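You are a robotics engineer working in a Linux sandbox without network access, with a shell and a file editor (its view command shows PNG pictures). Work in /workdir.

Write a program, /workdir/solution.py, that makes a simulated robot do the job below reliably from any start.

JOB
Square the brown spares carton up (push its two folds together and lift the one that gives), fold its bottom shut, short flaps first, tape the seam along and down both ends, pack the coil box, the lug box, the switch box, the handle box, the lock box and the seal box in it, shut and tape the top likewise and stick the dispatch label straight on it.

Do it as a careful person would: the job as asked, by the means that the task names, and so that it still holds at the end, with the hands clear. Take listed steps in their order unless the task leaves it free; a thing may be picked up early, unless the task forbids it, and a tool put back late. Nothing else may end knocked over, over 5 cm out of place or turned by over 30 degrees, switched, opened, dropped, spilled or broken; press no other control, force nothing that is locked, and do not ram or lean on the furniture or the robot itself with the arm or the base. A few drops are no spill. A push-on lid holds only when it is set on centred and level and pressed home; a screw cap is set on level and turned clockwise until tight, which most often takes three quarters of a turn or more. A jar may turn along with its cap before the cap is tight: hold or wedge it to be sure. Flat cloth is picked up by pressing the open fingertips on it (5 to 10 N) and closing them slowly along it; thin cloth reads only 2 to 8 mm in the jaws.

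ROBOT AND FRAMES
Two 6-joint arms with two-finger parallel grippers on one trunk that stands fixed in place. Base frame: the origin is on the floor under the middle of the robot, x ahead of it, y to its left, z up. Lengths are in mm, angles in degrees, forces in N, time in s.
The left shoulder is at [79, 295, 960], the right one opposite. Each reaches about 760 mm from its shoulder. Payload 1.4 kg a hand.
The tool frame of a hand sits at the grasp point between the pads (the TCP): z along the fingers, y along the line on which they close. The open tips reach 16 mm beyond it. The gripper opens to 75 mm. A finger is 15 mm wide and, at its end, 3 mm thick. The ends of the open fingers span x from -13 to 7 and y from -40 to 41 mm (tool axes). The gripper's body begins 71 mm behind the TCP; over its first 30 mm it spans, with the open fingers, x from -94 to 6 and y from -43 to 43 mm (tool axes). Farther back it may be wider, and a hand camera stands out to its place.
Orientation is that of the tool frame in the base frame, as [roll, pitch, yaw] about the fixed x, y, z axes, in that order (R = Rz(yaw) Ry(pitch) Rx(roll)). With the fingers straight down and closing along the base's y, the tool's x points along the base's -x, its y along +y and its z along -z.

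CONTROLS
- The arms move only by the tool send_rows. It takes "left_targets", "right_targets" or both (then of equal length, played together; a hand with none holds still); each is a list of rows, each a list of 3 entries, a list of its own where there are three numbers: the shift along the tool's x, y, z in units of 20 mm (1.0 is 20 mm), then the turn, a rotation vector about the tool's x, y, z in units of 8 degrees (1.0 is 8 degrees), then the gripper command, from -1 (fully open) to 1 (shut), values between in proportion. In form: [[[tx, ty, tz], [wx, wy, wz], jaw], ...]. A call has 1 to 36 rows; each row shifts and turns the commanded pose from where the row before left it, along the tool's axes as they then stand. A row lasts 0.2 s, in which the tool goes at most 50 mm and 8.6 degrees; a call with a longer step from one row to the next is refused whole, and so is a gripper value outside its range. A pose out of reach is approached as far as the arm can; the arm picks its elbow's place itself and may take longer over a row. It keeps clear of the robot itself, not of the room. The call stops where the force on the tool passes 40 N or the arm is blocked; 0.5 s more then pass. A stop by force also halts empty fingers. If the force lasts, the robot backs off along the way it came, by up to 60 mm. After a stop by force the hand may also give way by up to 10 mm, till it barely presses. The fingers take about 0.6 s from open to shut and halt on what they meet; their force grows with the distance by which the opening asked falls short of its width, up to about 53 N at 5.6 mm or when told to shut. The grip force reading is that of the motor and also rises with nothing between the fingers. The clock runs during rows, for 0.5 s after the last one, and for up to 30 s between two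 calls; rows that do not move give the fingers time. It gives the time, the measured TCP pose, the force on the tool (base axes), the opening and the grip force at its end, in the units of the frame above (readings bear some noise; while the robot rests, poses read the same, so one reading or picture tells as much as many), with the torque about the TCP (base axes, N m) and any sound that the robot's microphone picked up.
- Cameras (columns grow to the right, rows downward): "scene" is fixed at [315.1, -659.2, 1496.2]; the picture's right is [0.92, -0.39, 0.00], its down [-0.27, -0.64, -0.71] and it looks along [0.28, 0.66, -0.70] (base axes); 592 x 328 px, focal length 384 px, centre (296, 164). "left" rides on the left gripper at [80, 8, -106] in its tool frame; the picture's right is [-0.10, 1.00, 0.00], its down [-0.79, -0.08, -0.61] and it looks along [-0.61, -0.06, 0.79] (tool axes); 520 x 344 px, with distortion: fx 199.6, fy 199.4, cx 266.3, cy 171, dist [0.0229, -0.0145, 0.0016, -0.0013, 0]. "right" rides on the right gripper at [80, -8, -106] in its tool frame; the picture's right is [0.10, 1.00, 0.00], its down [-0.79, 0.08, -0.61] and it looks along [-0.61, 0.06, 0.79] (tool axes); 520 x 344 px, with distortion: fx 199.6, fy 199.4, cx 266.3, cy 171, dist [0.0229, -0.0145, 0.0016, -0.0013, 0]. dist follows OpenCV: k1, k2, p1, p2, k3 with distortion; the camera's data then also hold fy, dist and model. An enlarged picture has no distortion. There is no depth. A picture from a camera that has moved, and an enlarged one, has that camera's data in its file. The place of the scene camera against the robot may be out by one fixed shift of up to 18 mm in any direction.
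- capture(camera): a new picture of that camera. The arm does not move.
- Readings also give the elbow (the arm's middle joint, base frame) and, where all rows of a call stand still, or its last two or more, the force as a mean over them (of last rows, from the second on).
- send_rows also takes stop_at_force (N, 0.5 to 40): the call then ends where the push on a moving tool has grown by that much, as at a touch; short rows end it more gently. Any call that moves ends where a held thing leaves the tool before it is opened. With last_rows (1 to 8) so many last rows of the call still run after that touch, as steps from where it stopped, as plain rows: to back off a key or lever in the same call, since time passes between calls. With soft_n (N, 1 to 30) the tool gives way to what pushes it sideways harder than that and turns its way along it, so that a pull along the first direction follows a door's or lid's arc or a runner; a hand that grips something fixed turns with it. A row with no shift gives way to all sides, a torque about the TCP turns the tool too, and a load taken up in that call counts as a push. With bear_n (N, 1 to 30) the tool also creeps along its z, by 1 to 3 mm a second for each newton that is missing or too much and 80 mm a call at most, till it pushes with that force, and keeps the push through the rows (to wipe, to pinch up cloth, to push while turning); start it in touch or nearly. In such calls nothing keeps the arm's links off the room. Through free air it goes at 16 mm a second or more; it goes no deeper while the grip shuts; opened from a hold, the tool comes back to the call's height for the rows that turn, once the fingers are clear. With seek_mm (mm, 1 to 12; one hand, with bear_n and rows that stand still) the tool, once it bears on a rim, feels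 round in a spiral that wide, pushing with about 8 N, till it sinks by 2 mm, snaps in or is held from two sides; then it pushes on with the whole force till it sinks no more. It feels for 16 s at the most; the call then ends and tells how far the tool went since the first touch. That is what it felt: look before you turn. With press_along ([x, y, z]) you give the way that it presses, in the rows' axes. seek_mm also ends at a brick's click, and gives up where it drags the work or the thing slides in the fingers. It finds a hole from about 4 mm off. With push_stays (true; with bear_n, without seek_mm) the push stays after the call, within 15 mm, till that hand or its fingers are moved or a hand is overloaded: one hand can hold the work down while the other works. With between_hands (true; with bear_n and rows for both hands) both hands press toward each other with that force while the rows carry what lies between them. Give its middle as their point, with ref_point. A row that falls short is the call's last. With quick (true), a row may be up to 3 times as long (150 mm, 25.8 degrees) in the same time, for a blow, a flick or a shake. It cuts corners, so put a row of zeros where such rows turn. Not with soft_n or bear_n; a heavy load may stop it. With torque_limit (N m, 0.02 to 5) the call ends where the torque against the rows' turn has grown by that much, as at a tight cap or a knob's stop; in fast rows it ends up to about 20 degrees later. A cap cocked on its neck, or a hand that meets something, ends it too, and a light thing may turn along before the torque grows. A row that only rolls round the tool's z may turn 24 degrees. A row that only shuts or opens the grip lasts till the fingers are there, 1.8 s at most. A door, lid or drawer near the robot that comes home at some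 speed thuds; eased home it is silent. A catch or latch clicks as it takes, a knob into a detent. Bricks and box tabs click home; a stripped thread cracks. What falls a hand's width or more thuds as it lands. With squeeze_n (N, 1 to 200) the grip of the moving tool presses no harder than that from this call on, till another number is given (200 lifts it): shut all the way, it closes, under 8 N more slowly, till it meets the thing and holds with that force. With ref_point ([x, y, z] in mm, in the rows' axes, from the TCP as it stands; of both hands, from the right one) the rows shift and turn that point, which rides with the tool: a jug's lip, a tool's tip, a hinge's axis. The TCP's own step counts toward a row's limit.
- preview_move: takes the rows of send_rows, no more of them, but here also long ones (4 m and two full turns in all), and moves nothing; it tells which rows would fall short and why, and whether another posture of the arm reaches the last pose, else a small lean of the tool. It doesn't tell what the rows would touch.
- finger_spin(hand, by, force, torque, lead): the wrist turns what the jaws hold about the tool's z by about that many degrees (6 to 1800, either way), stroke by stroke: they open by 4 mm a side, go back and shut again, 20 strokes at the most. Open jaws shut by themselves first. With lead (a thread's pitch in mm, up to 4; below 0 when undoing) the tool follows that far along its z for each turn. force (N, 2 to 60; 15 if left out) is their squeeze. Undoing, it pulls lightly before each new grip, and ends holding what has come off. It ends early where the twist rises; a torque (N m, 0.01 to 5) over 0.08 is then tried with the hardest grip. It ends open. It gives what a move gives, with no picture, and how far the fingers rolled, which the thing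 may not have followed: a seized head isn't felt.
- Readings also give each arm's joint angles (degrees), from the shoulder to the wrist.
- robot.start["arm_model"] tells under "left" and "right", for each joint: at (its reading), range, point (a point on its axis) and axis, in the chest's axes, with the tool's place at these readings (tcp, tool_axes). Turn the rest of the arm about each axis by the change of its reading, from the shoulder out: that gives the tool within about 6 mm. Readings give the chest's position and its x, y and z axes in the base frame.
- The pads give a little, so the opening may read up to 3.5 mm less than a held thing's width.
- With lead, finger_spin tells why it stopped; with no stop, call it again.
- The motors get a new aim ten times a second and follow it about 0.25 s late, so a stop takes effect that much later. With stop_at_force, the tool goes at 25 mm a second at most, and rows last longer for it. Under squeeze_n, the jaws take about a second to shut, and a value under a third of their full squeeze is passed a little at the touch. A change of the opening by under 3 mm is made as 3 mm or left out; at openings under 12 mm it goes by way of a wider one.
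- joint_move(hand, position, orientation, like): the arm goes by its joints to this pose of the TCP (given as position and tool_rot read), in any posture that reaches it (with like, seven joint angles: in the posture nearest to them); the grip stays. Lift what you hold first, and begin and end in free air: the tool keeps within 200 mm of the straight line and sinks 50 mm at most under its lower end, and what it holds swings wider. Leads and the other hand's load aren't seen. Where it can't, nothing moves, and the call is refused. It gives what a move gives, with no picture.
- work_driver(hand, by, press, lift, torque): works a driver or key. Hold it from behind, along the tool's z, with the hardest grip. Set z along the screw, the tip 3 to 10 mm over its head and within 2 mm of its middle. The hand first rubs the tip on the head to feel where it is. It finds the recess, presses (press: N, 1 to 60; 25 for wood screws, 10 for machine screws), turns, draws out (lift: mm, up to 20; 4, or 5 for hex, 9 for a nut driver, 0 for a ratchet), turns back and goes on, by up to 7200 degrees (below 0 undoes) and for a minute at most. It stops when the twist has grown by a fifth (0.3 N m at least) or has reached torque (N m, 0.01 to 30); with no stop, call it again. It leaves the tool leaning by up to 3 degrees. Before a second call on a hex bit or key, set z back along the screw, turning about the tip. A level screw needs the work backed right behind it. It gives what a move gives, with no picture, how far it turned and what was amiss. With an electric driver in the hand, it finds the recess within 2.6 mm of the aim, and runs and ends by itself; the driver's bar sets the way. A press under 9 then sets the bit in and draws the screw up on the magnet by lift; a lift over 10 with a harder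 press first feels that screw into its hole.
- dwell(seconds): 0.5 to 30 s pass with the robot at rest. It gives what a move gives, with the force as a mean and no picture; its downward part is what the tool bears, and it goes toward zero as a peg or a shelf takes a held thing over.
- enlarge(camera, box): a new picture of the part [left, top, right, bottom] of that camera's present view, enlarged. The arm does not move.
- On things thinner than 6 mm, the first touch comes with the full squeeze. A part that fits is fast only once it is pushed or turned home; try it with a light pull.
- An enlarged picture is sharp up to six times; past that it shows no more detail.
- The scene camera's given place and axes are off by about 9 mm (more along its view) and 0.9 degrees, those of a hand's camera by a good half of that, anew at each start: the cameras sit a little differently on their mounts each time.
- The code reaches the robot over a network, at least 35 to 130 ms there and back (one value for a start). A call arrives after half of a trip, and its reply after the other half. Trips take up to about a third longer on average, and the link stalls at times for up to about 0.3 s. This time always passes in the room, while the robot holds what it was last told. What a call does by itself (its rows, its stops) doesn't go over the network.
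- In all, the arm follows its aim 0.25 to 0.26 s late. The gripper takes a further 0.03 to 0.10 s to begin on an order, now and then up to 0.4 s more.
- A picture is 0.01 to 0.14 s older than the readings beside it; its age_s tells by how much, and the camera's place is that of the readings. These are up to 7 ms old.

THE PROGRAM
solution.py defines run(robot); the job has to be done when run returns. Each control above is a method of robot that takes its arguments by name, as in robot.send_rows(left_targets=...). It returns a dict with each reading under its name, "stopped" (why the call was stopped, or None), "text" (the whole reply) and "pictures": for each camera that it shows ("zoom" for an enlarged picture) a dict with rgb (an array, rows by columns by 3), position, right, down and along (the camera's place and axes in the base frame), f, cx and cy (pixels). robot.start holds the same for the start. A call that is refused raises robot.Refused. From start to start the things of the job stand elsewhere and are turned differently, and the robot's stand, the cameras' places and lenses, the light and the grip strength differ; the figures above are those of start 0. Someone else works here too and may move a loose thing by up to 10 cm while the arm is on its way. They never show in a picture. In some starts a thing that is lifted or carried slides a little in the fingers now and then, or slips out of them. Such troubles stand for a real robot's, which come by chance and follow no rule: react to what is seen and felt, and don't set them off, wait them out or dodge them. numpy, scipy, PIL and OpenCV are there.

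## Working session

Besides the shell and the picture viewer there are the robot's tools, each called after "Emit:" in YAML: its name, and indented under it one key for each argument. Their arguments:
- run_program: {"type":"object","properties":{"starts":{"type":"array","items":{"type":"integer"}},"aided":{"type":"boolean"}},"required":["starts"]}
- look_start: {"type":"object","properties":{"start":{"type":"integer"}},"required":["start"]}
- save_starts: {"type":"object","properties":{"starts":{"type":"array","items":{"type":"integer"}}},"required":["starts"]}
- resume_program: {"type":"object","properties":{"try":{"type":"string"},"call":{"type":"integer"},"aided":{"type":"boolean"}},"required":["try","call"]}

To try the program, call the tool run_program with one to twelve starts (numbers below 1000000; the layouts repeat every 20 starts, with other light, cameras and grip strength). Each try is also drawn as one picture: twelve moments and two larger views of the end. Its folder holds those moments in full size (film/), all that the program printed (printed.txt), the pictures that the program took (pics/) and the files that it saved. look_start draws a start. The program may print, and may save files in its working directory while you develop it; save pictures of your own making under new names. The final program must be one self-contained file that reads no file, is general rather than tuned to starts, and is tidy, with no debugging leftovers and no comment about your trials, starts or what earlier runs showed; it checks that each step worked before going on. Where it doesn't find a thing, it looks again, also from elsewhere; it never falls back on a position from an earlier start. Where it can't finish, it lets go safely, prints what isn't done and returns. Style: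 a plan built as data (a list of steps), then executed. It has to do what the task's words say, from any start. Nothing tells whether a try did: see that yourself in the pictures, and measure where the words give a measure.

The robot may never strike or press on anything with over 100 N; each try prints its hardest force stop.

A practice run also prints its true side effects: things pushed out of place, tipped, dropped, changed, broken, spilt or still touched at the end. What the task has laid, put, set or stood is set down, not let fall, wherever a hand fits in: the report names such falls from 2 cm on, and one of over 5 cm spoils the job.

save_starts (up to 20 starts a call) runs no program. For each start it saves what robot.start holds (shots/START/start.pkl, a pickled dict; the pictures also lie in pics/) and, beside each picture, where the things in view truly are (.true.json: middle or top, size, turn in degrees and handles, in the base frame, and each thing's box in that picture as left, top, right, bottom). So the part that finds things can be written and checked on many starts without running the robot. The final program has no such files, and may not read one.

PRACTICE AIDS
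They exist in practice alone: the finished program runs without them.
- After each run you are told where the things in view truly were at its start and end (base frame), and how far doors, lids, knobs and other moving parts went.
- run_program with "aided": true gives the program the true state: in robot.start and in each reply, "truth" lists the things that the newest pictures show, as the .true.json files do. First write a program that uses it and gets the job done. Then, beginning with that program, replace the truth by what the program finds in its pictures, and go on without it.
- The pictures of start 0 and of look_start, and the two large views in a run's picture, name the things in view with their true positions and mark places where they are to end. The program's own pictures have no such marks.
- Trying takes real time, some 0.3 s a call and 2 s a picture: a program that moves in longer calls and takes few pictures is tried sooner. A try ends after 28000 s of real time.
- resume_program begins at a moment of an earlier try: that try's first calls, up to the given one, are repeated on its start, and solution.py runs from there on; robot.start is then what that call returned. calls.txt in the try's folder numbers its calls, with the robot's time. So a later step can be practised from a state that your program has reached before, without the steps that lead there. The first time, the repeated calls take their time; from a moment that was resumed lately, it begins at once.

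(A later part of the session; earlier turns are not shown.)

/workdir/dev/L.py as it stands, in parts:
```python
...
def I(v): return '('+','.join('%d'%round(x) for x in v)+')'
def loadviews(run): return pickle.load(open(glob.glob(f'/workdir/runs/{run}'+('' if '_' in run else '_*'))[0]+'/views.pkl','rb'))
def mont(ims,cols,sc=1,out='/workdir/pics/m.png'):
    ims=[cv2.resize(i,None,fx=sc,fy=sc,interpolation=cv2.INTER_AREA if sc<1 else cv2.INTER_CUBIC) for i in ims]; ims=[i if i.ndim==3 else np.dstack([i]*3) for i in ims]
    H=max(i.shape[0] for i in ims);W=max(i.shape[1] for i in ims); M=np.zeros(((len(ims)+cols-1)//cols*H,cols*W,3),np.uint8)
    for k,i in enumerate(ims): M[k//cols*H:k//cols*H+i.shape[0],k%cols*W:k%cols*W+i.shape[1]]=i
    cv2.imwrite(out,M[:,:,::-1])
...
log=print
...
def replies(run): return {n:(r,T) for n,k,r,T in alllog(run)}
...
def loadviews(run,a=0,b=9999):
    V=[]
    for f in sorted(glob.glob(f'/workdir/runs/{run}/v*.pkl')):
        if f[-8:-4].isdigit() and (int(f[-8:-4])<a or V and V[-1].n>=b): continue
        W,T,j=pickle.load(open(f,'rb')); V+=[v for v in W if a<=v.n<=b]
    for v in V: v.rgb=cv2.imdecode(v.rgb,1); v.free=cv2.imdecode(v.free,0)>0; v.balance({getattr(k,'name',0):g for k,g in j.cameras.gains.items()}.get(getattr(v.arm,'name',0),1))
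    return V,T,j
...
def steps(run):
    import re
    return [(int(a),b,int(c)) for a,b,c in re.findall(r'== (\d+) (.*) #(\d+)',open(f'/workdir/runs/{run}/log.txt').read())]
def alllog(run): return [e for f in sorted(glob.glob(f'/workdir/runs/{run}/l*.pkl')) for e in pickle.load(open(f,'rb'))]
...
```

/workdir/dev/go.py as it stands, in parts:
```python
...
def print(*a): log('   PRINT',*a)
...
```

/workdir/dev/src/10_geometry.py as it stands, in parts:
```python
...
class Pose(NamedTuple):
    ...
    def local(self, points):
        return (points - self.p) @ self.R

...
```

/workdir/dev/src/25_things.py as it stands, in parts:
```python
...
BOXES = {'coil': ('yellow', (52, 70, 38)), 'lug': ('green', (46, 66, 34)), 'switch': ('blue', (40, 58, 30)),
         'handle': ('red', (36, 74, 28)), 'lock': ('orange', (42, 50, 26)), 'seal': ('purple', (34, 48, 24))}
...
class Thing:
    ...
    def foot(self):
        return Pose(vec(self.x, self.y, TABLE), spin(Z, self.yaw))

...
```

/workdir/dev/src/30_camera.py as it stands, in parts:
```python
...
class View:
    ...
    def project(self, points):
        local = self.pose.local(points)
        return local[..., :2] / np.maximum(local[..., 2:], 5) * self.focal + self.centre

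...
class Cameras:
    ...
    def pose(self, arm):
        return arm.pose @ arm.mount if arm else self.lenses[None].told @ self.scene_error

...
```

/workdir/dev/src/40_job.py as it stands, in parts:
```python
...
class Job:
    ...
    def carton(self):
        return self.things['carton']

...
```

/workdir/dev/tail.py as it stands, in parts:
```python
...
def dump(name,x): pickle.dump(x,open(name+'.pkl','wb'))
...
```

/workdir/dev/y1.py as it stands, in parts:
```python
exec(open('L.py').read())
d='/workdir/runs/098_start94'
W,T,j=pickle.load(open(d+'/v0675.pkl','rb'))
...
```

```bash
cd /workdir/dev; sed -n 110,192p src/35_finding.py; cat src/40_job.py
```

```text
def find_flat_carton(views):
    x, y, _ = peak(smoothed(colour_map(views, 'carton', 10), 70))
    evidence = Evidence(views, 'carton', 'table pale')
    carton = evidence.fit([Carton(x, y, yaw) for yaw in range(-170, 0, 10)], x=12, y=12, yaw=4)
    if evidence.support(carton) < 0.8:
        raise Trouble('the flat carton is not in view')
    return carton


def find_card(views, edge):
    pale = colour_map(views, 'pale', 10) * (MAP_X > edge + 300)
    foot = pale * np.roll(colour_map(views, 'table carton', 10), 6, axis=0)
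    x, y, _ = peak(cv2.blur(np.float32(foot), (int(420 / CELL), 3)))
    return Evidence(views, 'pale', 'table').fit([Card(x - 15, y)], rounds=3, x=8, y=8)


def gun_evidence(views, carton=None):
    """The handle and the roll's core are blue; the tape that is on a carton already does not count."""
    for view in views if carton else ():
        strip = Block(carton.middle, vec(LENGTH / 2, TAPE_WIDTH / 2, LONG_HINGE) + 8)
        mask, window = silhouette(view, [strip.corners()])
        view.free[window] &= (mask == 0) | (view.mask('blue')[window] > 0)
    evidence = Evidence(views, 'blue', 'table pale', parts=slice(2))
    evidence.add(views, 'tape', 'table pale', parts=slice(1, None))
    return evidence


def find_gun(views, carton=None):
    """Once there is a carton to tape, the gun may have fallen and come to rest in any attitude."""
    evidence = gun_evidence(views, carton)
    ring, core = colour_map(views, 'tape', 53), colour_map(views, 'blue', 53)
    spots = [peak(smoothed(core, 16) * smoothed(ring, 36) * smoothed(ring + core, 30) ** 2)[:2],
             peak(smoothed(ring, 25) ** 2 * smoothed(core, 80))[:2]]
    attitudes = [(0, 0)] + [(180, 0), (90, 0), (90, 40), (-90, 0), (-90, 35), (-90, 68)] * bool(carton)
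    fits = []
    for shifts, enough in (((0,), 0.88), ((-55, 0, 55), 0.66)):
        for spot, attitude, yaw in itertools.product(spots, attitudes, range(-180, 180, 90)):
            places = vec(*spot, yaw) + list(itertools.product(shifts, shifts, range(0, 90, 6)))
            fits.append(evidence.fit([Gun(*place, *attitude) for place in places], rounds=2, x=10, y=10, yaw=5))
        gun = max(fits, key=lambda fit: evidence.score(fit) * (1 - 0.03 * bool(fit.roll) - 0.01 * bool(fit.rise)))
        gun = evidence.fit([gun], x=4, y=4, yaw=2, **dict.fromkeys(['roll', 'rise'] * bool(gun.rise), 6))
        if evidence.support(gun) > enough:
            return gun
    raise Trouble('the tape gun is not in view')


def find_feeder(views, edge):
    """The label feeder and the label that it holds out."""
    top = FEEDER_SIZE[2]
    region = (MAP_X > edge + 200) & (MAP_X < edge + 520)
    chart = smoothed(colour_map(views, 'pale', top), 25) * smoothed(colour_map(views, 'green', top), 35)
    x, y, _ = peak(chart * smoothed(colour_map(views, 'dark', top / 2), 35) * region)
    guesses = [Cuboid(x, y, yaw, tuple(LABEL_SIZE), top - 0.5) for yaw in range(-150, -20, 10)]
    evidence = Evidence(views, 'pale green', 'dark table')
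    label = evidence.fit(guesses, x=8, y=8, yaw=4)
    if evidence.support(label) < 0.7:
        raise Trouble('the label is not in view')
    guess = Cuboid(*label.foot(26 * Y)[:2], label.yaw, tuple(FEEDER_SIZE))
    return Evidence(views, 'dark', 'table').fit([guess], rounds=3, x=3, y=3), label


def box_evidence(views, name, raised=0.0):
    return Evidence(views, BOXES[name][0], 'shade' if raised else 'table', printed='pale dark')


def find_box(views, name, region, raised=0.0, screen=None, shape=None):
    """A box that lies in a region of the map, on whichever side but more likely in a given shape; None if none is seen."""
    colour, size = BOXES[name]
    chart = smoothed(colour_map(views, colour, raised + size[2] / 2, screen) * region, 14)
    evidence = box_evidence(views, name, raised)
    shapes = [tuple(size[axis] for axis in order) for order in ((0, 1, 2), (2, 1, 0), (2, 0, 1))]
    while chart.max() > 0.06:
        (x, y, _), fits = peak(chart), []
        for each in shapes:
            rough = [evidence.fit([Cuboid(x, y, yaw, each, raised)], rounds=2, x=6, y=6, yaw=14) for yaw in range(-90, 90, 45)]
            fits.append(evidence.fit(rough, rounds=3, x=2, y=2, yaw=4))
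        box = max(fits, key=lambda fit: evidence.score(fit) * (1 + 0.12 * (fit.size == shape)))
        if evidence.support(box) > 0.6 and region.flat[remoteness(box).argmin()]:
            return box
        chart *= remoteness(Thing(x, y)) > 60
    return None


# --------------------------------------------------------------------------------------------------- workplace

# Joint angles of the right arm; the left one mirrors them.
SURVEY = np.array([(-25, 10, 90, 80, 0, 0), (-35, 42, 55, 78, 10, 70), (-15, 22, 95, 45, 45, 95),
                   (0, -15, 125, 20, 15, 40), (10, 45, 45, 82, -5, 5), (25, 40, 60, 65, -35, -80),
                   (15, 10, 120, 0, -35, -100), (20, -20, 100, 70, 0, 0)])
ASIDE = vec(-25, -25, 100, 70, 0, 0)
BODY = [Block.between((-300, -420, 0), (170, 420, 890)), Block.between((-300, -70, 0), (15, 70, 2000))]    # trunk and mast
REST = {'left': vec(-20, -20, 100, 70, 0, 0), 'right': vec(6, -35, 102, 84, 0, -22)}


def rests(arm):
    return arm.is_at(Aim(arm.tool(REST[arm.name])))


def gun_rest(job):
    """Where the right hand waits with the tape gun, which hangs well over the table there."""
    point = vec(max(382, job.edge + 115), -525, 1033)
    return Pose(point, spin(Z, bearing(job.right, point)) @ spin(Y, 105))


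def mirrored(arm, q):
    return q * vec(-arm.side, 1, 1, 1, -arm.side, -arm.side)


class Way(NamedTuple):
    """One of the ways in which an arm could go through a manoeuvre."""
    arm: Arm
    aims: list
    gap: float = 0.0
    cost: float = 0.0
    note: object = None

    def joints(self):
        return self.arm.solve(Pose(*map(np.array, zip(*(aim.pose for aim in self.aims)))))

    def is_allowed(self):
        """Whether the poses to be commanded, which lie beyond the aims that push, also keep off the robot's body."""
        commands = (self.arm.command_for(aim) for aim in self.aims if aim.force.any())
        return all(clearance(self.arm.balls(self.arm.solve(pose), self.gap, Load()), BODY) > -5 for pose in commands)


class Job:
    """The robot and all that it knows about its workplace."""

    def __init__(self, robot):
        self.rig = Rig(robot)
        self.left, self.right = self.arms = self.rig.arms
        self.cameras = Cameras(self.rig)
        self.edge, self.left_end, self.right_end = 200.0, 2000.0, -2000.0
        self.things = {}     # what stands on the table, by name
        self.packed = {}     # the boxes in the carton, by their places in its frame
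        self.stations = {}   # where the carton is worked on
        self.gun_place = self.held_gun = self.held_label = None
        self.rubbed = False
        self.strokes = 0     # how often the present stretch of tape has been rolled on
        self.last_turn = 0   # which way the flat carton was turned last
        self.wall_bend = 140 # how far the walls are bent in order to come back square
        self.attempt = 0     # how often the present step has failed

    @property
    def carton(self):
        return self.things['carton']

    @property
    def carton_weight(self):
        return 1 + 1.1 * len(self.packed)

    def update_carton(self, **changes):
        self.things['carton'] = replace(self.carton, **changes)

    @property
    def table(self):
        return Block.between((self.edge - 10, -2000, 0), (2000, 2000, TABLE if self.things else TABLE + 90))

    def obstacles(self, *but):
        wall = Block.between((0, self.right_end - 200, 0), (2000, self.right_end, 2000))
        return [wall, *BODY] + [block for name, thing in self.things.items() if name not in but for block in thing.blocks()]

    def swing(self, arm, goal):
        """Go through free air to a pose or to joint angles; a resting arm makes way."""
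        goal, other = arm.solve(goal) if isinstance(goal, Pose) else goal, self.rig.other(arm)
        blocks = self.obstacles() + [self.table]
        if rests(other) and separation(arm.balls(goal), other.balls(other.q)) < 90:
            self.rig.swing(other, mirrored(other, ASIDE), blocks)
        self.rig.swing(arm, goal, blocks)

    def rest(self, *arms):
        """Take the arms out of the way, to where their cameras overlook the table."""
        for arm in arms or self.arms:
            self.swing(arm, gun_rest(self) if arm.load.weight else REST[arm.name])

    def look(self, thing, margin=60, cameras=None):
        """Close-ups of a thing and its surroundings from the scene's camera (None) and the hands'."""
        points, margin = np.concatenate(thing.solids()), vec(margin, margin, 0)
        around = Block.between(points.min(axis=0) - margin, points.max(axis=0) + margin)
        views = [self.cameras.close_up(camera, around) for camera in cameras or (None, *self.arms)]
        if not any(views):
            raise Trouble('no camera faces the work')
        return [view for view in views if view]

    def look_at_load(self, arm, thing):
        """Close-ups of what a hand carries, which is otherwise masked along with the arm."""
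        load, arm.load = arm.load, arm.load._replace(balls=())
        try:
            return self.look(thing, 25, (None, self.right))
        finally:
            arm.load = load

    def peer_at(self, point, normal, seed):
        """Take a hand's camera, by a short way, to where it has a clear view of a spot on a surface."""
        choices, chance = [], np.random.default_rng(seed)
        for arm, other in [*itertools.permutations(self.arms)] * 30:
            q = chance.uniform(JOINT_LOW + 10, JOINT_HIGH - 10, (10000, 6))
            camera = arm.tool(q) @ arm.mount
            sight = point - camera.p
            local = (sight[:, None] @ camera.R)[:, 0]
            facing = (abs(local[:, :2]) + 65 < local[:, 2:] * (1.25, 0.85)).all(axis=1) & (unit(sight) @ normal < -0.5)
            facing &= abs(norm(sight) - 290) < 130
            balls, others = arm.balls(q[facing]), other.balls(other.q)
            line = np.linspace(camera.p[facing] + 45 * unit(sight[facing]), point, 20, axis=1)
            beam = np.insert(line, 3, np.linspace(8, 45, 20), axis=-1)
            room = np.min([separation(beam, balls), separation(beam, others), separation(balls, others) - 90,
                           arm.elbow_room(balls) - 30, clearance(balls, self.obstacles() + [self.table]) - 30], axis=0)
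            choices += [(norm(each - arm.q), arm, each) for each in q[facing][room > 0]]
        _, arm, q = needed(min(choices, key=lambda choice: choice[0], default=None), 'get a clear view')
        self.swing(arm, q)
        return arm

    def rate(self, way, touching=(), scenes=None):
        """How easy a way is, or each of an array of ways, from 0 (at a joint's limit or grazing something) to 1.

        The fingers may touch the table and the things named in `touching`, but the rest of the arm may not.
        Where these things move, `scenes` gives their blocks for each aim.
        """
        q = way.joints()
        ease = np.minimum((way.arm.margin(q).min(axis=0) - 3) / 10, 1)
        if np.all(ease < 0):
            return ease
        balls = way.arm.balls(q, way.gap)
        body = way.arm.balls(q, way.gap, Load())[..., FINGER_ENDS:, :]
        room = [*clearance(balls, self.obstacles(*touching)) - 3, *clearance(body, [self.table])]
        if scenes is not None:
            room += [clearance(part, blocks) for part, blocks in zip(body, scenes)]
        else:
            room += [clearance(body, self.things[name].blocks()).min(axis=0) for name in touching]
        return np.minimum(ease, np.min(room, axis=0) / 15)

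    def merit(self, ways, touching=()):
        """The ease less the cost of the best of some ways."""
        rated = ((self.rate(way, touching), way.cost) for way in ways)
        return max((ease - cost for ease, cost in rated if ease > 0), default=-99)

    def choose(self, ways, touching=(), scenes=None):
        """The best of some ways, while the other arm stays where it is."""
        best, best_score = None, -np.inf
        for way in sorted(ways, key=lambda way: way.cost):
            if 1 - way.cost <= best_score:
                break
            ease, other = self.rate(way, touching, scenes), self.rig.other(way.arm)
            if ease > 0 and not rests(other):
                ease = min(ease, apart(way.arm.balls(way.joints(), way.gap), other.balls(other.q)))
            if ease > 0 and ease - way.cost > best_score and way.is_allowed():
                best, best_score = way, ease - way.cost
        return best

    def choose_pair(self, ways, touching=(), scenes=None):
        """The best ways for the left and the right arm to go through together."""
        rated = sorted(((self.rate(way, touching, scenes), way) for way in ways), key=lambda pair: pair[1].cost - pair[0])
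        sides = [list(itertools.islice(((ease, way, arm.balls(way.joints(), way.gap)) for ease, way in rated
                                        if way.arm is arm and ease > 0 and way.is_allowed()), 30)) for arm in self.arms]
        best, best_score = None, -np.inf
        for (ease_a, a, balls_a), (ease_b, b, balls_b) in itertools.product(*sides):
            eases = ease_a, ease_b, apart(balls_a, balls_b)
            score = min(eases) + sum(eases) / 3 - a.cost - b.cost
            if min(eases) > 0 and score > best_score:
                best, best_score = (a, b), score
        return best

    def begin(self, *ways):
        """Go through free air to the ways' first aims."""
        for way in ways:
            if not way.arm.load.balls:
                way.arm.gap = way.gap
            self.swing(way.arm, way.aims[0].pose)
        self.rig.settle(*(way.arm for way in ways))

    def follow(self, ways, first, last=None, speed=12):
        """Go through a part of the ways' aims, given as for a slice."""
        self.rig.move({way.arm: way.aims[first:last] for way in ways}, speed)


def apart(balls, others):
    """How well two arms keep out of each other's way, up to 1."""
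    return min((separation(balls, others).min() - 15) / 30, 1)


def needed(found, what):
    if found is None:
        raise Trouble(f'there is no way to {what}')
    return found


def bearing(arm, point):
    """The heading from an arm's base to a point."""
    return atan(point[1] - arm.base[1], point[0] - arm.base[0])


def lookouts(job):
    """The postures of the survey, varied a little after a failure."""
    scatter = np.random.default_rng(job.attempt).normal(0, min(2 * job.attempt, 5), SURVEY.shape)
    return np.clip(SURVEY + scatter, JOINT_LOW + 5, JOINT_HIGH - 5)


def survey(job):
    """Look around, calibrate arms and cameras, and find everything."""
    views, job.things = [], {}
    for arm in job.arms:
        arm.gap = 0
        for q in lookouts(job):
            job.swing(arm, mirrored(arm, q))
            views.append(job.cameras.take(arm))
    views.append(job.cameras.take())
    size = np.tile(views[-1].shape[::-1], 2)
    views += [job.cameras.take(box=vec(x, y, x + 0.45, y + 0.45) * size) for x in (0.15, 0.5) for y in (0.1, 0.5)]
    calibration = Calibration(job.cameras, views)
    calibration.refine((0.12, 0.08, 0.05, 0.03, 0.02, 0.012, 0.008, 0.006, 0.005, 0.005))
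    job.cameras.find_casts(views)
    if calibration.refine((0.02, 0.012, 0.008, 0.005, 0.005, 0.005), find_flat_carton(views)) > 0.002:
        raise Trouble('the pictures do not agree with each other')
    job.edge, job.left_end, job.right_end = find_table(views)
    feeder, label = find_feeder(views, job.edge)
    job.things = {'carton': find_flat_carton(views), 'card': find_card(views, job.edge), 'gun': find_gun(views),
                  'feeder': feeder, 'label': label}
    job.gun_place = job.things['gun']
    note_boxes(job, views)
    lay_out(job)


def lay_out(job):
    job.stations = {station: choose_station(job, station) for station in STATIONS}


def all_found(job):
    return all(name in job.things for name in BOXES)
```

```bash
cd /workdir/dev; cat src/90_plan.py; for s in 102 107; do echo == $s; awk '/DROPPED/{n=NR} {a[NR]=$0} END{for(i=n;i<=NR;i++) print a[i]}' /workdir/runs/100_start$s/log.txt | grep -v "seen\|NOT OK\|PRINT\|reset\|carton err" | grep "box\|between\|make room\|NO WAY" | cut -c1-170; done
```

```text
# ---------------------------------------------------------------------------------------------------- the plan

class Step(NamedTuple):
    name: str
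    act: Callable
    done: Callable    # looks or feels whether the step has worked
    args: tuple = ()
    at: str = None    # the station where the carton has to be
    tries: int = 4


PLAN = [
    Step('find everything', survey, all_found),
    Step('make room', make_room, room_made),
    Step('slide the flat carton into reach', slide_flat, flat_in_place, tries=6),
    Step('make room there', make_room, room_made),
    Step('push the folds together', open_up, opened),
    Step('square the carton up', overbend, square),
    Step('turn its bottom up', tip_over, bottom_up, at='turning'),
    Step('fold the short bottom flaps', fold_short, short_folded, at='turning'),
    Step('turn the carton for taping its bottom', lift_over, arrived, ('taping',)),
    Step('fold the long bottom flaps', fold_long, long_folded, at='taping'),
    Step('fetch the tape gun', fetch_gun, has_gun, tries=6),
    *(Step(f'tape the {name} of the bottom', tape, taped, (name,), 'taping', 6) for name in STRETCHES),
    Step('lay the tape gun down', lay_gun_down, gun_down, tries=7),
    Step('turn the carton back', lift_over, arrived, ('turning',)),
    Step('lay it down', tip_over, top_in_front, at='turning'),
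    Step('stand it on its bottom', tip_over, top_up, at='turning', tries=7),
    *(Step(f'pack the {name} box', pack, packed, (name,), 'turning', 6) for name in ('coil', 'lug', 'switch', 'handle')),
    Step('bring the carton between the hands', lift_over, arrived, ('packing',)),
    *(Step(f'pack the {name} box', pack, packed, (name,), 'packing', 6) for name in ('lock', 'seal')),
    Step('fold the short top flaps', fold_short, short_folded, at='packing'),
    Step('turn the carton for taping its top', lift_over, arrived, ('taping',)),
    Step('fold the long top flaps', fold_long, long_folded, at='taping'),
    Step('fetch the tape gun again', fetch_gun, has_gun, tries=6),
    *(Step(f'tape the {name} of the top', tape, taped, (name,), 'taping', 6) for name in STRETCHES),
    Step('lay the tape gun down again', lay_gun_down, gun_down, tries=7),
    Step('put it back in its place', return_gun, gun_returned, tries=7),
    Step('take the label', take_label, has_label, at='taping'),
    Step('lay it on the carton', lay_label, labelled),
    Step('rub it down', rub_label, rubbed),
]


def back_off(job):
    """After a fault, let go of what is not being carried and draw the hands back."""
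    for arm in job.arms:
        opening = job.rig.opening(arm)
        if opening < 12 and not job.held_label:
            arm.load = Load()
        if not arm.load.balls and opening > arm.gap + 2:
            job.rig.grip(arm, min(opening + 20, OPEN))
    if has_gun(job):
        job.rest(job.right)
    paths = {}
    for arm in job.arms:
        here = Aim(arm.tool(np.clip(arm.q, JOINT_LOW, JOINT_HIGH)))
        away = here.shifted(35 * Z - 35 * here.pose.R[:, 2])
        if here.pose.p[2] < TABLE + 280 and job.rate(Way(arm, [away], arm.gap), job.things, []) > 0:
            paths[arm] = [here, away]
    if paths:
        job.rig.move(paths, 10)


def empty_hands(job):
    """Set down whatever the hands still carry."""
    if has_gun(job):
        lay_gun_down(job)
    job.rest()
    if job.held_label:
        job.held_label, job.left.load = None, Load()
        job.rig.grip(job.left, OPEN)


def recover(job):
    back_off(job)
    for arm in job.arms:
        if arm.load.box:
            set_box_down(job, arm)


def guarded(job, action, *args):
    """Gives what an action gives; where it fails, tells why and gets the hands clear."""
    for call in [lambda: action(job, *args)] + [lambda: recover(job)] * 3:
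        try:
            return call()
        except Exception as trouble:
            print(f'Trouble: {trouble}')
    return None


def carry_out(job, step):
    """Act, after bringing the carton back if it has strayed from the step's station."""
    if step.at and not is_at_station(job, step.at, *((38, 14) if job.attempt < 2 else (12, 4))):
        empty_hands(job)
        lift_over(job, step.at)
        see_carton(job)
    step.act(job, *step.args)


def perform(job, step):
    """Repeat a step until its check passes or its tries are used up; a few more are granted where things slip."""
    job.attempt, spare = 0, 6
    while job.attempt < step.tries:
        losses = job.rig.losses
        guarded(job, carry_out, step)
        if guarded(job, step.done, *step.args):
            return True
        if job.rig.losses > losses and spare:
            spare -= 1
        else:
            job.attempt += 1
    return False


def run(robot):
    job = Job(robot)
    for number, step in enumerate(PLAN):
        if not perform(job, step):
            guarded(job, empty_hands)
            print('Not done: ' + '; '.join(left.name for left in PLAN[number:]))
            return
    print('Done: the carton is packed, taped and labelled.')
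== 102
   EXC act Trouble('dropped') #53 ['make_room', 'move_box', 'set_box_down', 'put_box', 'put_box', 'begin', 'swing', 'swing', 'bad']
== 1 make room  #59
   EXC act Trouble('stopped in row 5 (left hand): the held thing left the tool; the commanded pose is now the measured one') #75 ['make_room', 'move_box', 'set_box_down',
== 1 make room  #81
   EXC act Trouble('stopped in row 4 (right hand): the held thing left the tool; the commanded pose is now the measured one') #96 ['make_room', 'move_box', 'pick_box', 'm
== 1 make room  #102
   between 0.25227568270481143
   EXC act Trouble('the lug box is not between the jaws') #113 ['make_room', 'move_box', 'pick_box']
== 1 make room AGAIN 1 #118
== 3 make room there  #161
== 19 pack the coil box  #532
   EXC act Trouble('the coil box does not stay in place') #584 ['pack', 'move_box', 'pick_box']
== 19 pack the coil box AGAIN 1 #596
   EXC act Trouble('the coil box does not stay in place') #641 ['pack', 'move_box', 'pick_box']
== 19 pack the coil box AGAIN 2 #654
   EXC act Trouble('the coil box does not stay in place') #708 ['pack', 'move_box', 'pick_box']
== 19 pack the coil box AGAIN 3 #719
   EXC act Trouble('the coil box does not stay in place') #775 ['pack', 'move_box', 'pick_box']
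== 19 pack the coil box AGAIN 4 #785
   EXC act Trouble('the coil box does not stay in place') #841 ['pack', 'move_box', 'pick_box']
== 19 pack the coil box AGAIN 5 #852
   EXC act Trouble('the coil box does not stay in place') #909 ['pack', 'move_box', 'pick_box']
== 107
   EXC act Trouble('dropped') #555 ['pack', 'move_box', 'set_box_down', 'put_box', 'put_box', 'begin', 'swing', 'swing', 'bad']
   boxes off [('switch', '(-16,43,-9)')]
== 20 pack the lug box  #568
   EXC act Trouble('left hand out of reach, approached as far as the arm can') #589 ['pack', 'move_box', 'pick_box', 'grip', 'send']
   boxes off [('lug', '(-18,-9,24)'), ('switch', '(-15,44,-9)')]
== 20 pack the lug box AGAIN 1 #601
   NO WAY l  cost-0.25 margin(43,38,35,33,27,33) q3 switch=-2 table=94 own(88,37,37,44,54,95) sep=398
   NO WAY r  cost-0.60 margin(-6,-6,-6,-6,-6,-6) q3 lock=20 table=93 own(83,45,40,42,44,76) sep=-7
   EXC act Trouble('stopped in row 3 (left hand): the held thing left the tool; the commanded pose is now the measured one') #620 ['pack', 'move_box', 'pick_box', 'move',
   boxes off [('switch', '(9,54,-9)')]
== 20 pack the lug box AGAIN 1 #632
   NO WAY l  cost0.11 margin(24,20,17,15,10,15) q3 switch=-1 table=57 own(79,28,28,36,55,91) sep=396
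   NO WAY r  cost0.11 margin(71,69,71,74,70,71) q3 switch=-4 table=43 own(81,47,35,30,24,67) sep=19
   EXC act Trouble('the lug box does not stay in place') #656 ['pack', 'move_box', 'pick_box']
   boxes off [('switch', '(9,54,-9)')]
== 20 pack the lug box AGAIN 2 #686
   NO WAY l  cost0.05 margin(41,36,33,31,25,30) q3 switch=-2 table=94 own(88,37,37,44,55,95) sep=393
   NO WAY r  cost0.05 margin(61,65,63,59,49,45) q3 switch=-6 table=83 own(87,45,36,36,33,78) sep=11
   EXC act Trouble('the lug box does not stay in place') #712 ['pack', 'move_box', 'pick_box']
   boxes off [('switch', '(9,54,-9)')]
== 20 pack the lug box AGAIN 3 #723
   NO WAY l  cost0.10 margin(42,36,34,31,25,30) q3 switch=-2 table=94 own(88,37,37,44,56,96) sep=390
   NO WAY r  cost0.10 margin(61,65,63,59,51,46) q3 switch=-6 table=83 own(86,44,35,36,33,78) sep=-3
   EXC act Trouble('the lug box does not stay in place') #748 ['pack', 'move_box', 'pick_box']
   boxes off [('switch', '(9,54,-9)')]
== 20 pack the lug box AGAIN 4 #761
   NO WAY l  cost0.15 margin(24,20,17,15,9,14) q3 switch=-2 table=57 own(78,28,28,36,55,91) sep=398
   NO WAY r  cost0.15 margin(71,69,72,74,70,70) q3 switch=-4 table=43 own(81,47,35,30,24,67) sep=6
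   EXC act Trouble('the lug box does not stay in place') #788 ['pack', 'move_box', 'pick_box']
   boxes off [('switch', '(9,54,-9)')]
== 20 pack the lug box AGAIN 5 #801
   NO WAY l  cost0.07 margin(41,36,33,31,25,30) q3 switch=-2 table=94 own(88,37,37,44,55,95) sep=392
   NO WAY r  cost0.22 margin(72,69,72,74,71,71) q3 switch=-5 table=43 own(80,45,34,30,25,67) sep=7
   EXC act Trouble('the jaws missed the lug box') #821 ['pack', 'move_box', 'pick_box']
   boxes off [('lug', '(-14,-5,0)'), ('switch', '(9,54,-9)')]
```

```bash
cd /workdir/dev; cat tail.py | cut -c1-260 | head -70; cat > t_.py <<'E'
exec(open('L.py').read())
ims=[]
for run,a,b in [('100_start102',532,560),('100_start104',556,570),('100_start106',926,940),('100_start107',568,586),('100_start107',686,700)]:
    V,T,j=loadviews(run,a,b); print(run,[(v.n,getattr(v.arm,'name','s')[0],v.shape) for v in V])
    ims+=[cv2.resize(v.rgb,(400,270)) for v in V[:3]+V[-2:-1]]
mont(ims,4)
E
python3 t_.py
```

```text
# ---- dev harness
import resource,sys,types,pickle,base64,zlib,time,traceback
np.set_printoptions(precision=1,suppress=True,linewidth=170)
def I(v): return '('+','.join('%d'%round(x) for x in v)+')'
_m=types.ModuleType('L'); _m.__dict__.update(globals()); sys.modules['L']=_m
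Rig.__getstate__=lambda s:{k:v for k,v in s.__dict__.items() if k not in('robot','reply')}
TRUTH={}; FRESH={}; LOG=[]; LOGF=open('log.txt','w',buffering=1); VIEWS=[]
_print=print
def log(*a): _print(*a,file=LOGF)
class Spy:
    def __init__(s,r,n): s.r=r; s.start=r.start; s.Refused=r.Refused; s.n=n; s.t=0; s.see(r.start)
    def see(s,r):
        T={t['name'].replace('brown spares ','').replace('carton ',''):t for t in r.get('truth',[])}; TRUTH.update(T); FRESH.update(T); return T
    def __getattr__(s,k):
        def f(**kw):
            s.n+=1; r=getattr(s.r,k)(**kw)
            if k in('send_rows','dwell','joint_move'): FRESH.clear()
            T=s.see(r); s.t=r.get('t',s.t)
            ex={a:v for a,v in r.items() if not a.startswith(('left_','right_','chest')) and a not in('text','t','truth','pictures','arm_model') and 'joints allow' not in a and 'stopped in' not in a and 'so far' not in a and v is not None}
            if ex and ex.get('heard')!='rip' and k in('send_rows','dwell'): log('  !!',s.n,s.t,str(ex)[:200])
            LOG.append((s.n,k,{a:v for a,v in r.items() if a not in('text','pictures','truth')},T)); return r
        return f
def st():
    T=FRESH
    return ' '.join('%s=%d'%(''.join(w[0] for w in k.split()[:2]),t['now']) for k,t in sorted(T.items()) if 'now' in t and k!='back wall' and abs(t['now'])>=1 and not(k=='right wall' and 'left wall' in T))+(' c%s %d %d'%(I(T['carton']['centre']),T['carton']['y
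def show(rig,tag=''):
    log(tag,'#%d'%rig.robot.n,*['%s%s e%s F%s g%d'%(a.name[0],I(a.pose.p),I(a.pose.p-a.aim.pose.p),I(rig.reply[a.name+'_ft_force']),rig.opening(a)) for a in rig.arms],st())
_take=Cameras.take
def _spy_take(s,*a,**k):
    v=_take(s,*a,**k); v.n=s.rig.robot.n; VIEWS.append(v); return v
Cameras.take=_spy_take
def checkpoint(job,tag=''):
    job.rig.wait(.5); n=job.rig.robot.n; pickle.dump((job,TRUTH),open(f'state{n}.pkl','wb')); log('CHECKPOINT',n,tag,'MB',resource.getrusage(0).ru_maxrss>>10,'t',job.rig.robot.t); flush(job)
def dump(name,x): pickle.dump(x,open(name+'.pkl','wb'))
def run(robot):
    global RESUME,STOP,FROM
    if RESUME:
        RESUME=RESUME[min(RESUME,key=lambda t:abs(t-robot.start['t']))]
        if len(RESUME)>2: STOP=RESUME[2]
        if len(RESUME)>3: FROM=RESUME[3]
    robot=Spy(robot,RESUME[0] if RESUME else 0)
    if RESUME:
        job,T=pickle.loads(zlib.decompress(base64.b64decode(RESUME[1]))); TRUTH.update({**T,**TRUTH}); job.rig.robot=robot; job.rig.note(robot.start)
    else: job=Job(robot)
    try: experiment(job)
    except Exception as e: log(traceback.format_exc()); _print('EXC',repr(e)[:200])
    flush(job)
def flush(job):
    for v in VIEWS: v.rgb=cv2.imencode('.jpg',v.rgb,[cv2.IMWRITE_JPEG_QUALITY,93,cv2.IMWRITE_JPEG_SAMPLING_FACTOR,cv2.IMWRITE_JPEG_SAMPLING_FACTOR_444])[1]; v.free=cv2.imencode('.png',np.uint8(v.free))[1]; v.hsv=None
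    n=job.rig.robot.n
    if VIEWS: dump('v%04d'%n,(VIEWS,TRUTH,job))
    if LOG: dump('l%04d'%n,LOG)
    VIEWS.clear(); LOG.clear()
def report(job):
    c=job.carton; t=TRUTH['carton']
    if not hasattr(job,'G'):
        tc=vec(*t['centre'])+75*spin(Z,t['yaw'])@X; job.G=c.foot@Carton(tc[0],tc[1],t['yaw']).foot.inverse()
        log('   edge',job.edge,job.left_end,job.right_end,'gauge',I(c.foot.p-tc),*[a.offset for a in job.arms])
    log('   seen',I((c.x,c.y,c.yaw)),'corner %d'%c.corner,'lying'*c.lying,I((c.front,c.right,c.back,c.left)),'| true',st())
    bad=[(n,I(job.G(TRUTH[n+' box']['centre'])-job.things[n].middle.p)) for n in BOXES if n in job.things and n+' box' in TRUTH and norm(job.G(TRUTH[n+' box']['centre'])-job.things[n].middle.p)>11]
    if bad: log('   boxes off',bad)
    if 'gun' in job.things and 'blue tape gun' in FRESH:
        t=FRESH['blue tape gun']; g=job.things['gun']; e=job.G(t['centre'])-g.middle((-37.5,-9.5,0))
        if norm(e)>7 or abs(g.yaw-t['yaw'])>3: log('   gun off',I(e),g.yaw,t['yaw'])
def _traced(f):
    def g(s,*a,**k):
        try: return f(s,*a,**k)
        finally:
            if VERBOSE: show(s,'    '+f.__name__)
    return g
100_start102 [(533, 's', (328, 592)), (534, 'l', (347, 520)), (535, 'r', (347, 520)), (541, 's', (328, 592)), (542, 'l', (347, 520)), (543, 'r', (347, 520)), (549, 's', (328, 592)), (550, 'l', (347, 520)), (551, 'r', (347, 520)), (556, 's', (328, 592)), (557, 'l', (347, 520)), (558, 'r', (347, 520))]
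100_start104 [(557, 's', (328, 592)), (558, 'l', (344, 520)), (559, 'r', (344, 520)), (560, 's', (328, 592)), (561, 'l', (347, 520)), (562, 'r', (347, 520)), (565, 's', (328, 592)), (566, 'l', (344, 520)), (567, 'r', (347, 520)), (569, 's', (328, 592)), (570, 'l', (344, 520))]
100_start106 [(927, 's', (328, 592)), (928, 'l', (344, 520)), (929, 'r', (344, 520)), (930, 's', (328, 592)), (931, 'l', (347, 520)), (932, 'r', (347, 520)), (935, 's', (328, 592)), (936, 'l', (344, 520)), (937, 'r', (347, 520))]
100_start107 [(569, 's', (328, 592)), (570, 'l', (344, 520)), (571, 'r', (344, 520)), (572, 's', (328, 592)), (573, 'l', (347, 520)), (574, 'r', (347, 520)), (577, 's', (328, 592)), (578, 'l', (344, 520)), (579, 'r', (347, 520)), (585, 'l', (344, 520))]
100_start107 [(686, 'r', (347, 520)), (687, 's', (328, 592)), (688, 'l', (344, 520)), (689, 'r', (344, 520)), (690, 's', (328, 592)), (691, 'l', (347, 520)), (692, 'r', (347, 520)), (695, 's', (328, 592)), (696, 'l', (344, 520)), (697, 'r', (347, 520)), (700, 's', (328, 592))]
```

View /workdir/pics/m.png

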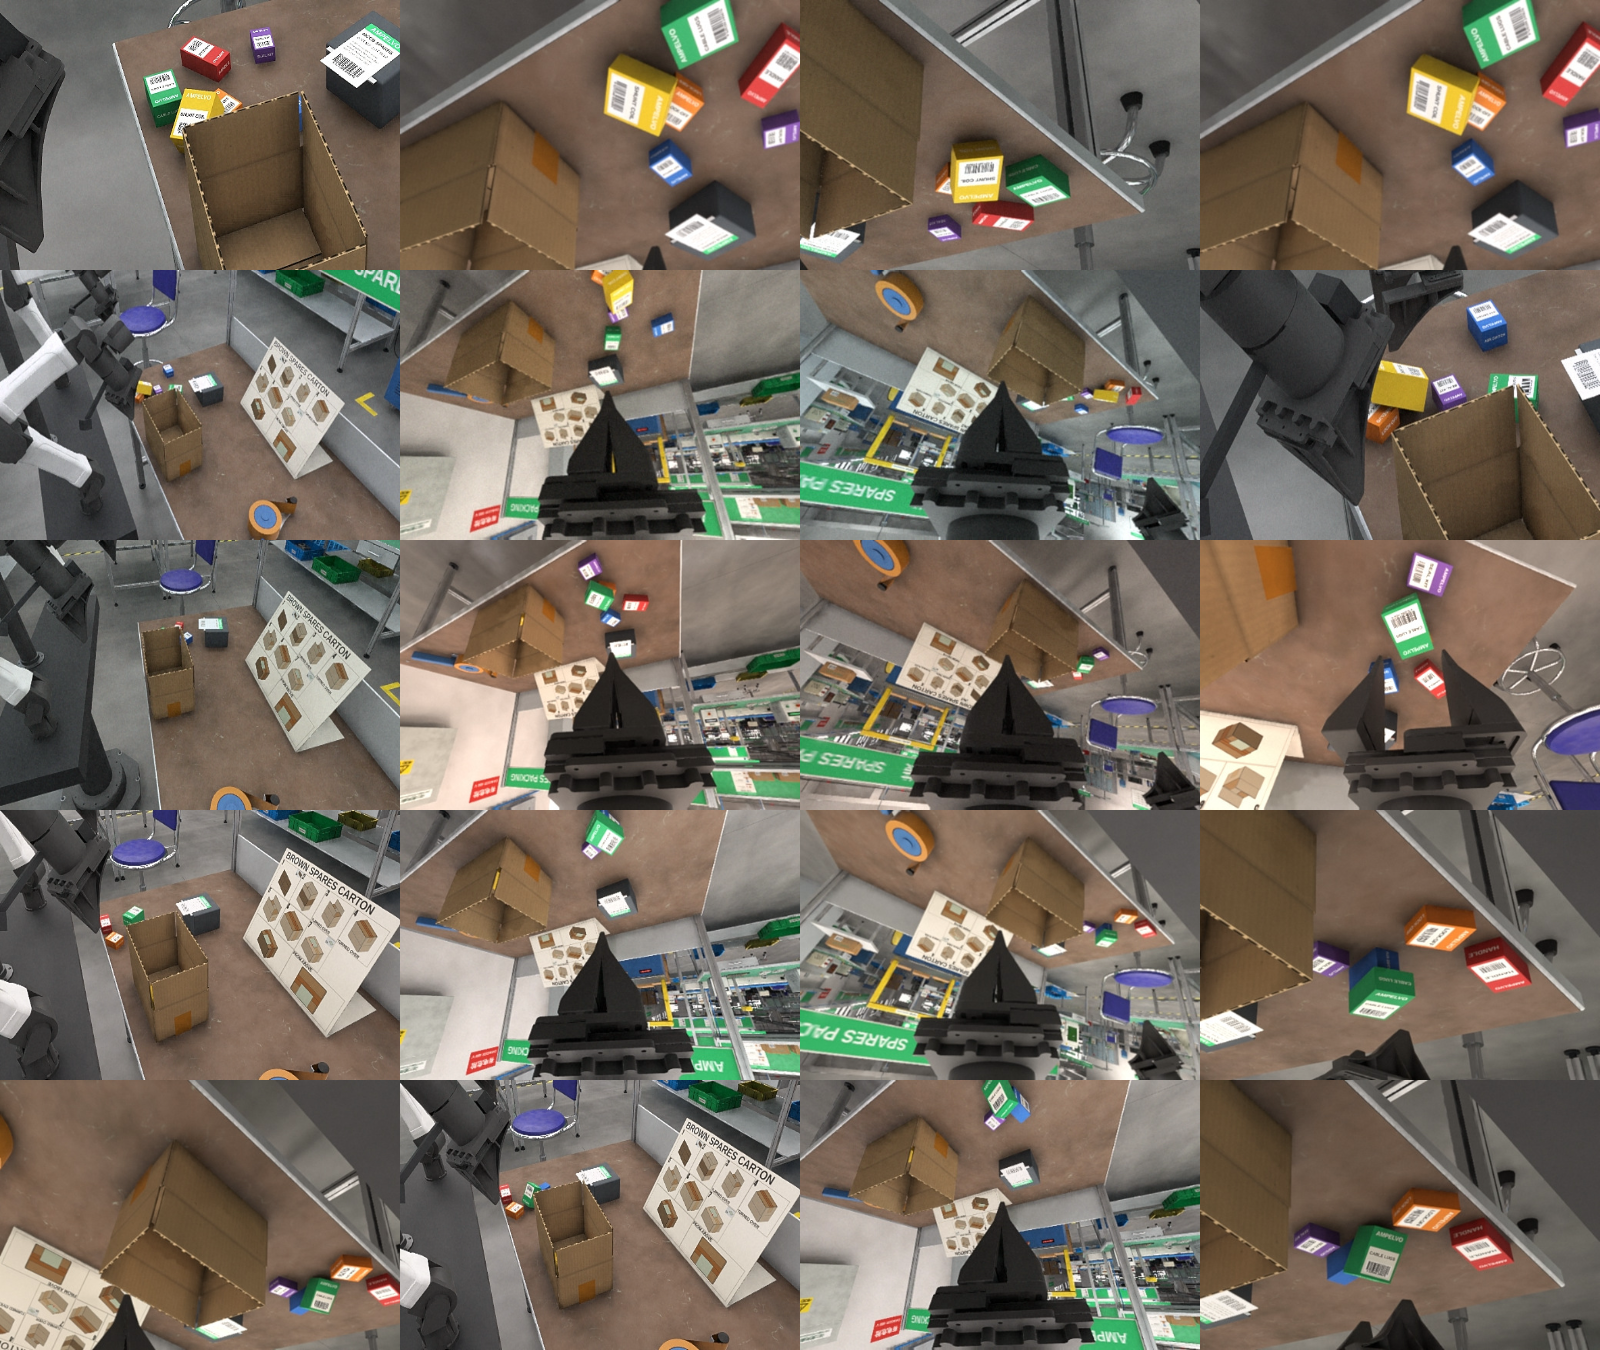

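```bash
cd /workdir/dev; nproc; cat > t_.py <<'E'
exec(open('L.py').read())
import re
# collect (views, name, truth) sets: close-up triples in box steps
def sets(run):
    txt=open(f'/workdir/runs/{run}/log.txt').read(); S=steps(run); R=replies(run); out=[]
    for (k,nm,a),(_,_,b) in zip(S,S[1:]+[(0,0,9999)]):
        if not (nm.startswith('pack') or 'room' in nm): continue
        try: V,T,j=loadviews(run,a,b)
        except Exception as e: continue
        for i in range(len(V)-2):
            t=V[i:i+3]
            if [getattr(v.arm,'name','s')[0] for v in t]==['s','l','r'] and t[2].n==t[0].n+2:
                TT={}
                for v in t: TT.update(R[v.n][1])
                out.append((run,t,TT,j))
    return out
runs=['100_start102','100_start104','100_start106','100_start107','098_start94','100_start101','100_start105','100_start109','100_start111']
A=[]
for r in runs:
    s=sets(r); n=0
    seen={}
    for run,t,TT,j in s:
        for name in BOXES:
            b=TT.get(name+' box')
            if not b or not hasattr(j,'G'): continue
            c=j.G(b['centre'])
            if (abs(j.carton.foot.local(c)[:2])<(115,80)).all(): continue
            px=t[0].project(c[None])[0]/t[0].shape[::-1]
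            if t[0].f<500 or (abs(px-.5)>.12).any(): continue
            h=b['centre'][2]-740; flat=min(abs(h-s/2) for s in BOXES[name][1])<1.5 and min(b['tilt']%90,90-b['tilt']%90)<3
            key=(name,I(c/4),I(t[1].pose.p/30),I(t[2].pose.p/30))
            if key in seen: continue
            seen[key]=1
            A.append((run,t,name,b,c,flat,j.carton)); n+=1
    print(r,len(s),n)
pickle.dump(A,open('cache/boxsets.pkl','wb')); print(len(A),sum(not a[5] for a in A))
E
grep -n "class View" -A42 src/30_camera.py | head -80; grep -n "COLOURS" -A12 src/30_camera.py | head -20
```

```text
2
24:class View:
25-    """An undistorted picture with the true pose of its camera and the postures of the arms at that moment."""
26-
27-    def __init__(self, picture, arm, motors):
28-        self.arm, self.motors = arm, motors
29-        self.told = self.pose = camera_pose(picture)
30-        self.focal = vec(picture['f'], picture.get('fy', picture['f']))
31-        self.centre = vec(picture['cx'], picture['cy']) - 0.5
32-        self.rgb = np.ascontiguousarray(picture['rgb'], np.uint8)
33-        self.shape = self.rgb.shape[:2]
34-        if picture.get('dist') is not None:
35-            lens = np.array([[self.focal[0], 0, self.centre[0]], [0, self.focal[1], self.centre[1]], [0, 0, 1]])
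36-            maps = cv2.initUndistortRectifyMap(lens, vec(*picture['dist']), None, lens, self.shape[::-1], cv2.CV_32F)
37-            self.rgb = cv2.remap(self.rgb, *maps, cv2.INTER_CUBIC, borderMode=cv2.BORDER_REPLICATE)
38-        self.gaps = {each: each.gap for each in motors}
39-        self.free = self.hsv = None
40-
41-    def project(self, points):
42-        local = self.pose.local(points)
43-        return local[..., :2] / np.maximum(local[..., 2:], 5) * self.focal + self.centre
44-
45-    def rays(self, pixels):
46-        """Unit directions through pixels, in the camera's axes."""
47-        flat = (pixels - self.centre) / self.focal
48-        return unit(np.concatenate([flat, np.ones_like(flat[..., :1])], axis=-1))
49-
50-    def sample(self, image, points):
51-        """The values of an image at the places where a two-dimensional array of points shows; 0 outside it."""
52-        pixels = np.clip(self.project(points), -9, 9999).astype(np.float32)
53-        return cv2.remap(image.astype(np.float32), pixels, None, cv2.INTER_LINEAR)
54-
55-    def mask_arms(self):
56-        """Work out which pixels no arm can be hiding; a picture that is washed out tells nothing."""
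57-        hidden = np.full(self.shape, np.median(self.rgb) > 235, np.uint8)
58-        turns = np.arange(0, 360, 30)[:, None]
59-        for arm, motor in self.motors.items():
60-            q = arm.true_joints(motor)
61-            finger_backs = arm.balls(q, self.gaps[arm] + 28, Load())[FINGER_ENDS:-LINKS - len(HAND_BALLS)]
62-            for *centre, radius in (*arm.balls(q, self.gaps[arm]), *finger_backs):
63-                radius += 4 if arm is self.arm else 12
64-                if self.pose.local(vec(*centre))[2] > radius:
65-                    sight = unit(centre - self.pose.p)
66-                    across = unit(np.cross(sight, self.pose.R[:, 0]))
5:COLOURS = {'table': ((12, 31), (0.24, 0.42), (0.3, 1.6)), 'carton': ((31, 44), (0.37, 0.66), (0.25, 9)),
6-           'red': ((-15, 14), (0.42, 1), (0.3, 9)), 'orange': ((17, 36), (0.56, 1), (0.3, 9)),
7-           'yellow': ((42, 66), (0.42, 1), (0.4, 9)), 'green': ((110, 165), (0.25, 1), (0.25, 9)),
8-           'blue': ((200, 235), (0.3, 1), (0.35, 9)), 'purple': ((258, 310), (0.22, 1), (0.3, 9)),
9-           'tape': ((17, 35), (0.46, 1), (0.3, 9)), 'shade': ((25, 46), (0.3, 0.66), (0.1, 1.25)),
10-           'pale': ((-45, 315), (0, 0.22), (0.95, 9)), 'dark': ((-45, 315), (0, 0.24), (0, 0.8))}
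11-
12-
13-def resemble(colours, colour, tolerance):
14-    """Which of some colours are like a given one but for their brightness."""
15-    return norm(np.log(colours / colours[:, 1:2] / colour)) < tolerance
16-
17-
--
86:        masks = [cv2.inRange(self.hsv, *np.float32(COLOURS[colour]).T.copy()) for colour in colours.split()]
87-        return np.float32(np.any(masks, axis=0) & self.free)
88-
89-
90-class Cameras:
91-    """Takes pictures and keeps what is known about the cameras."""
```

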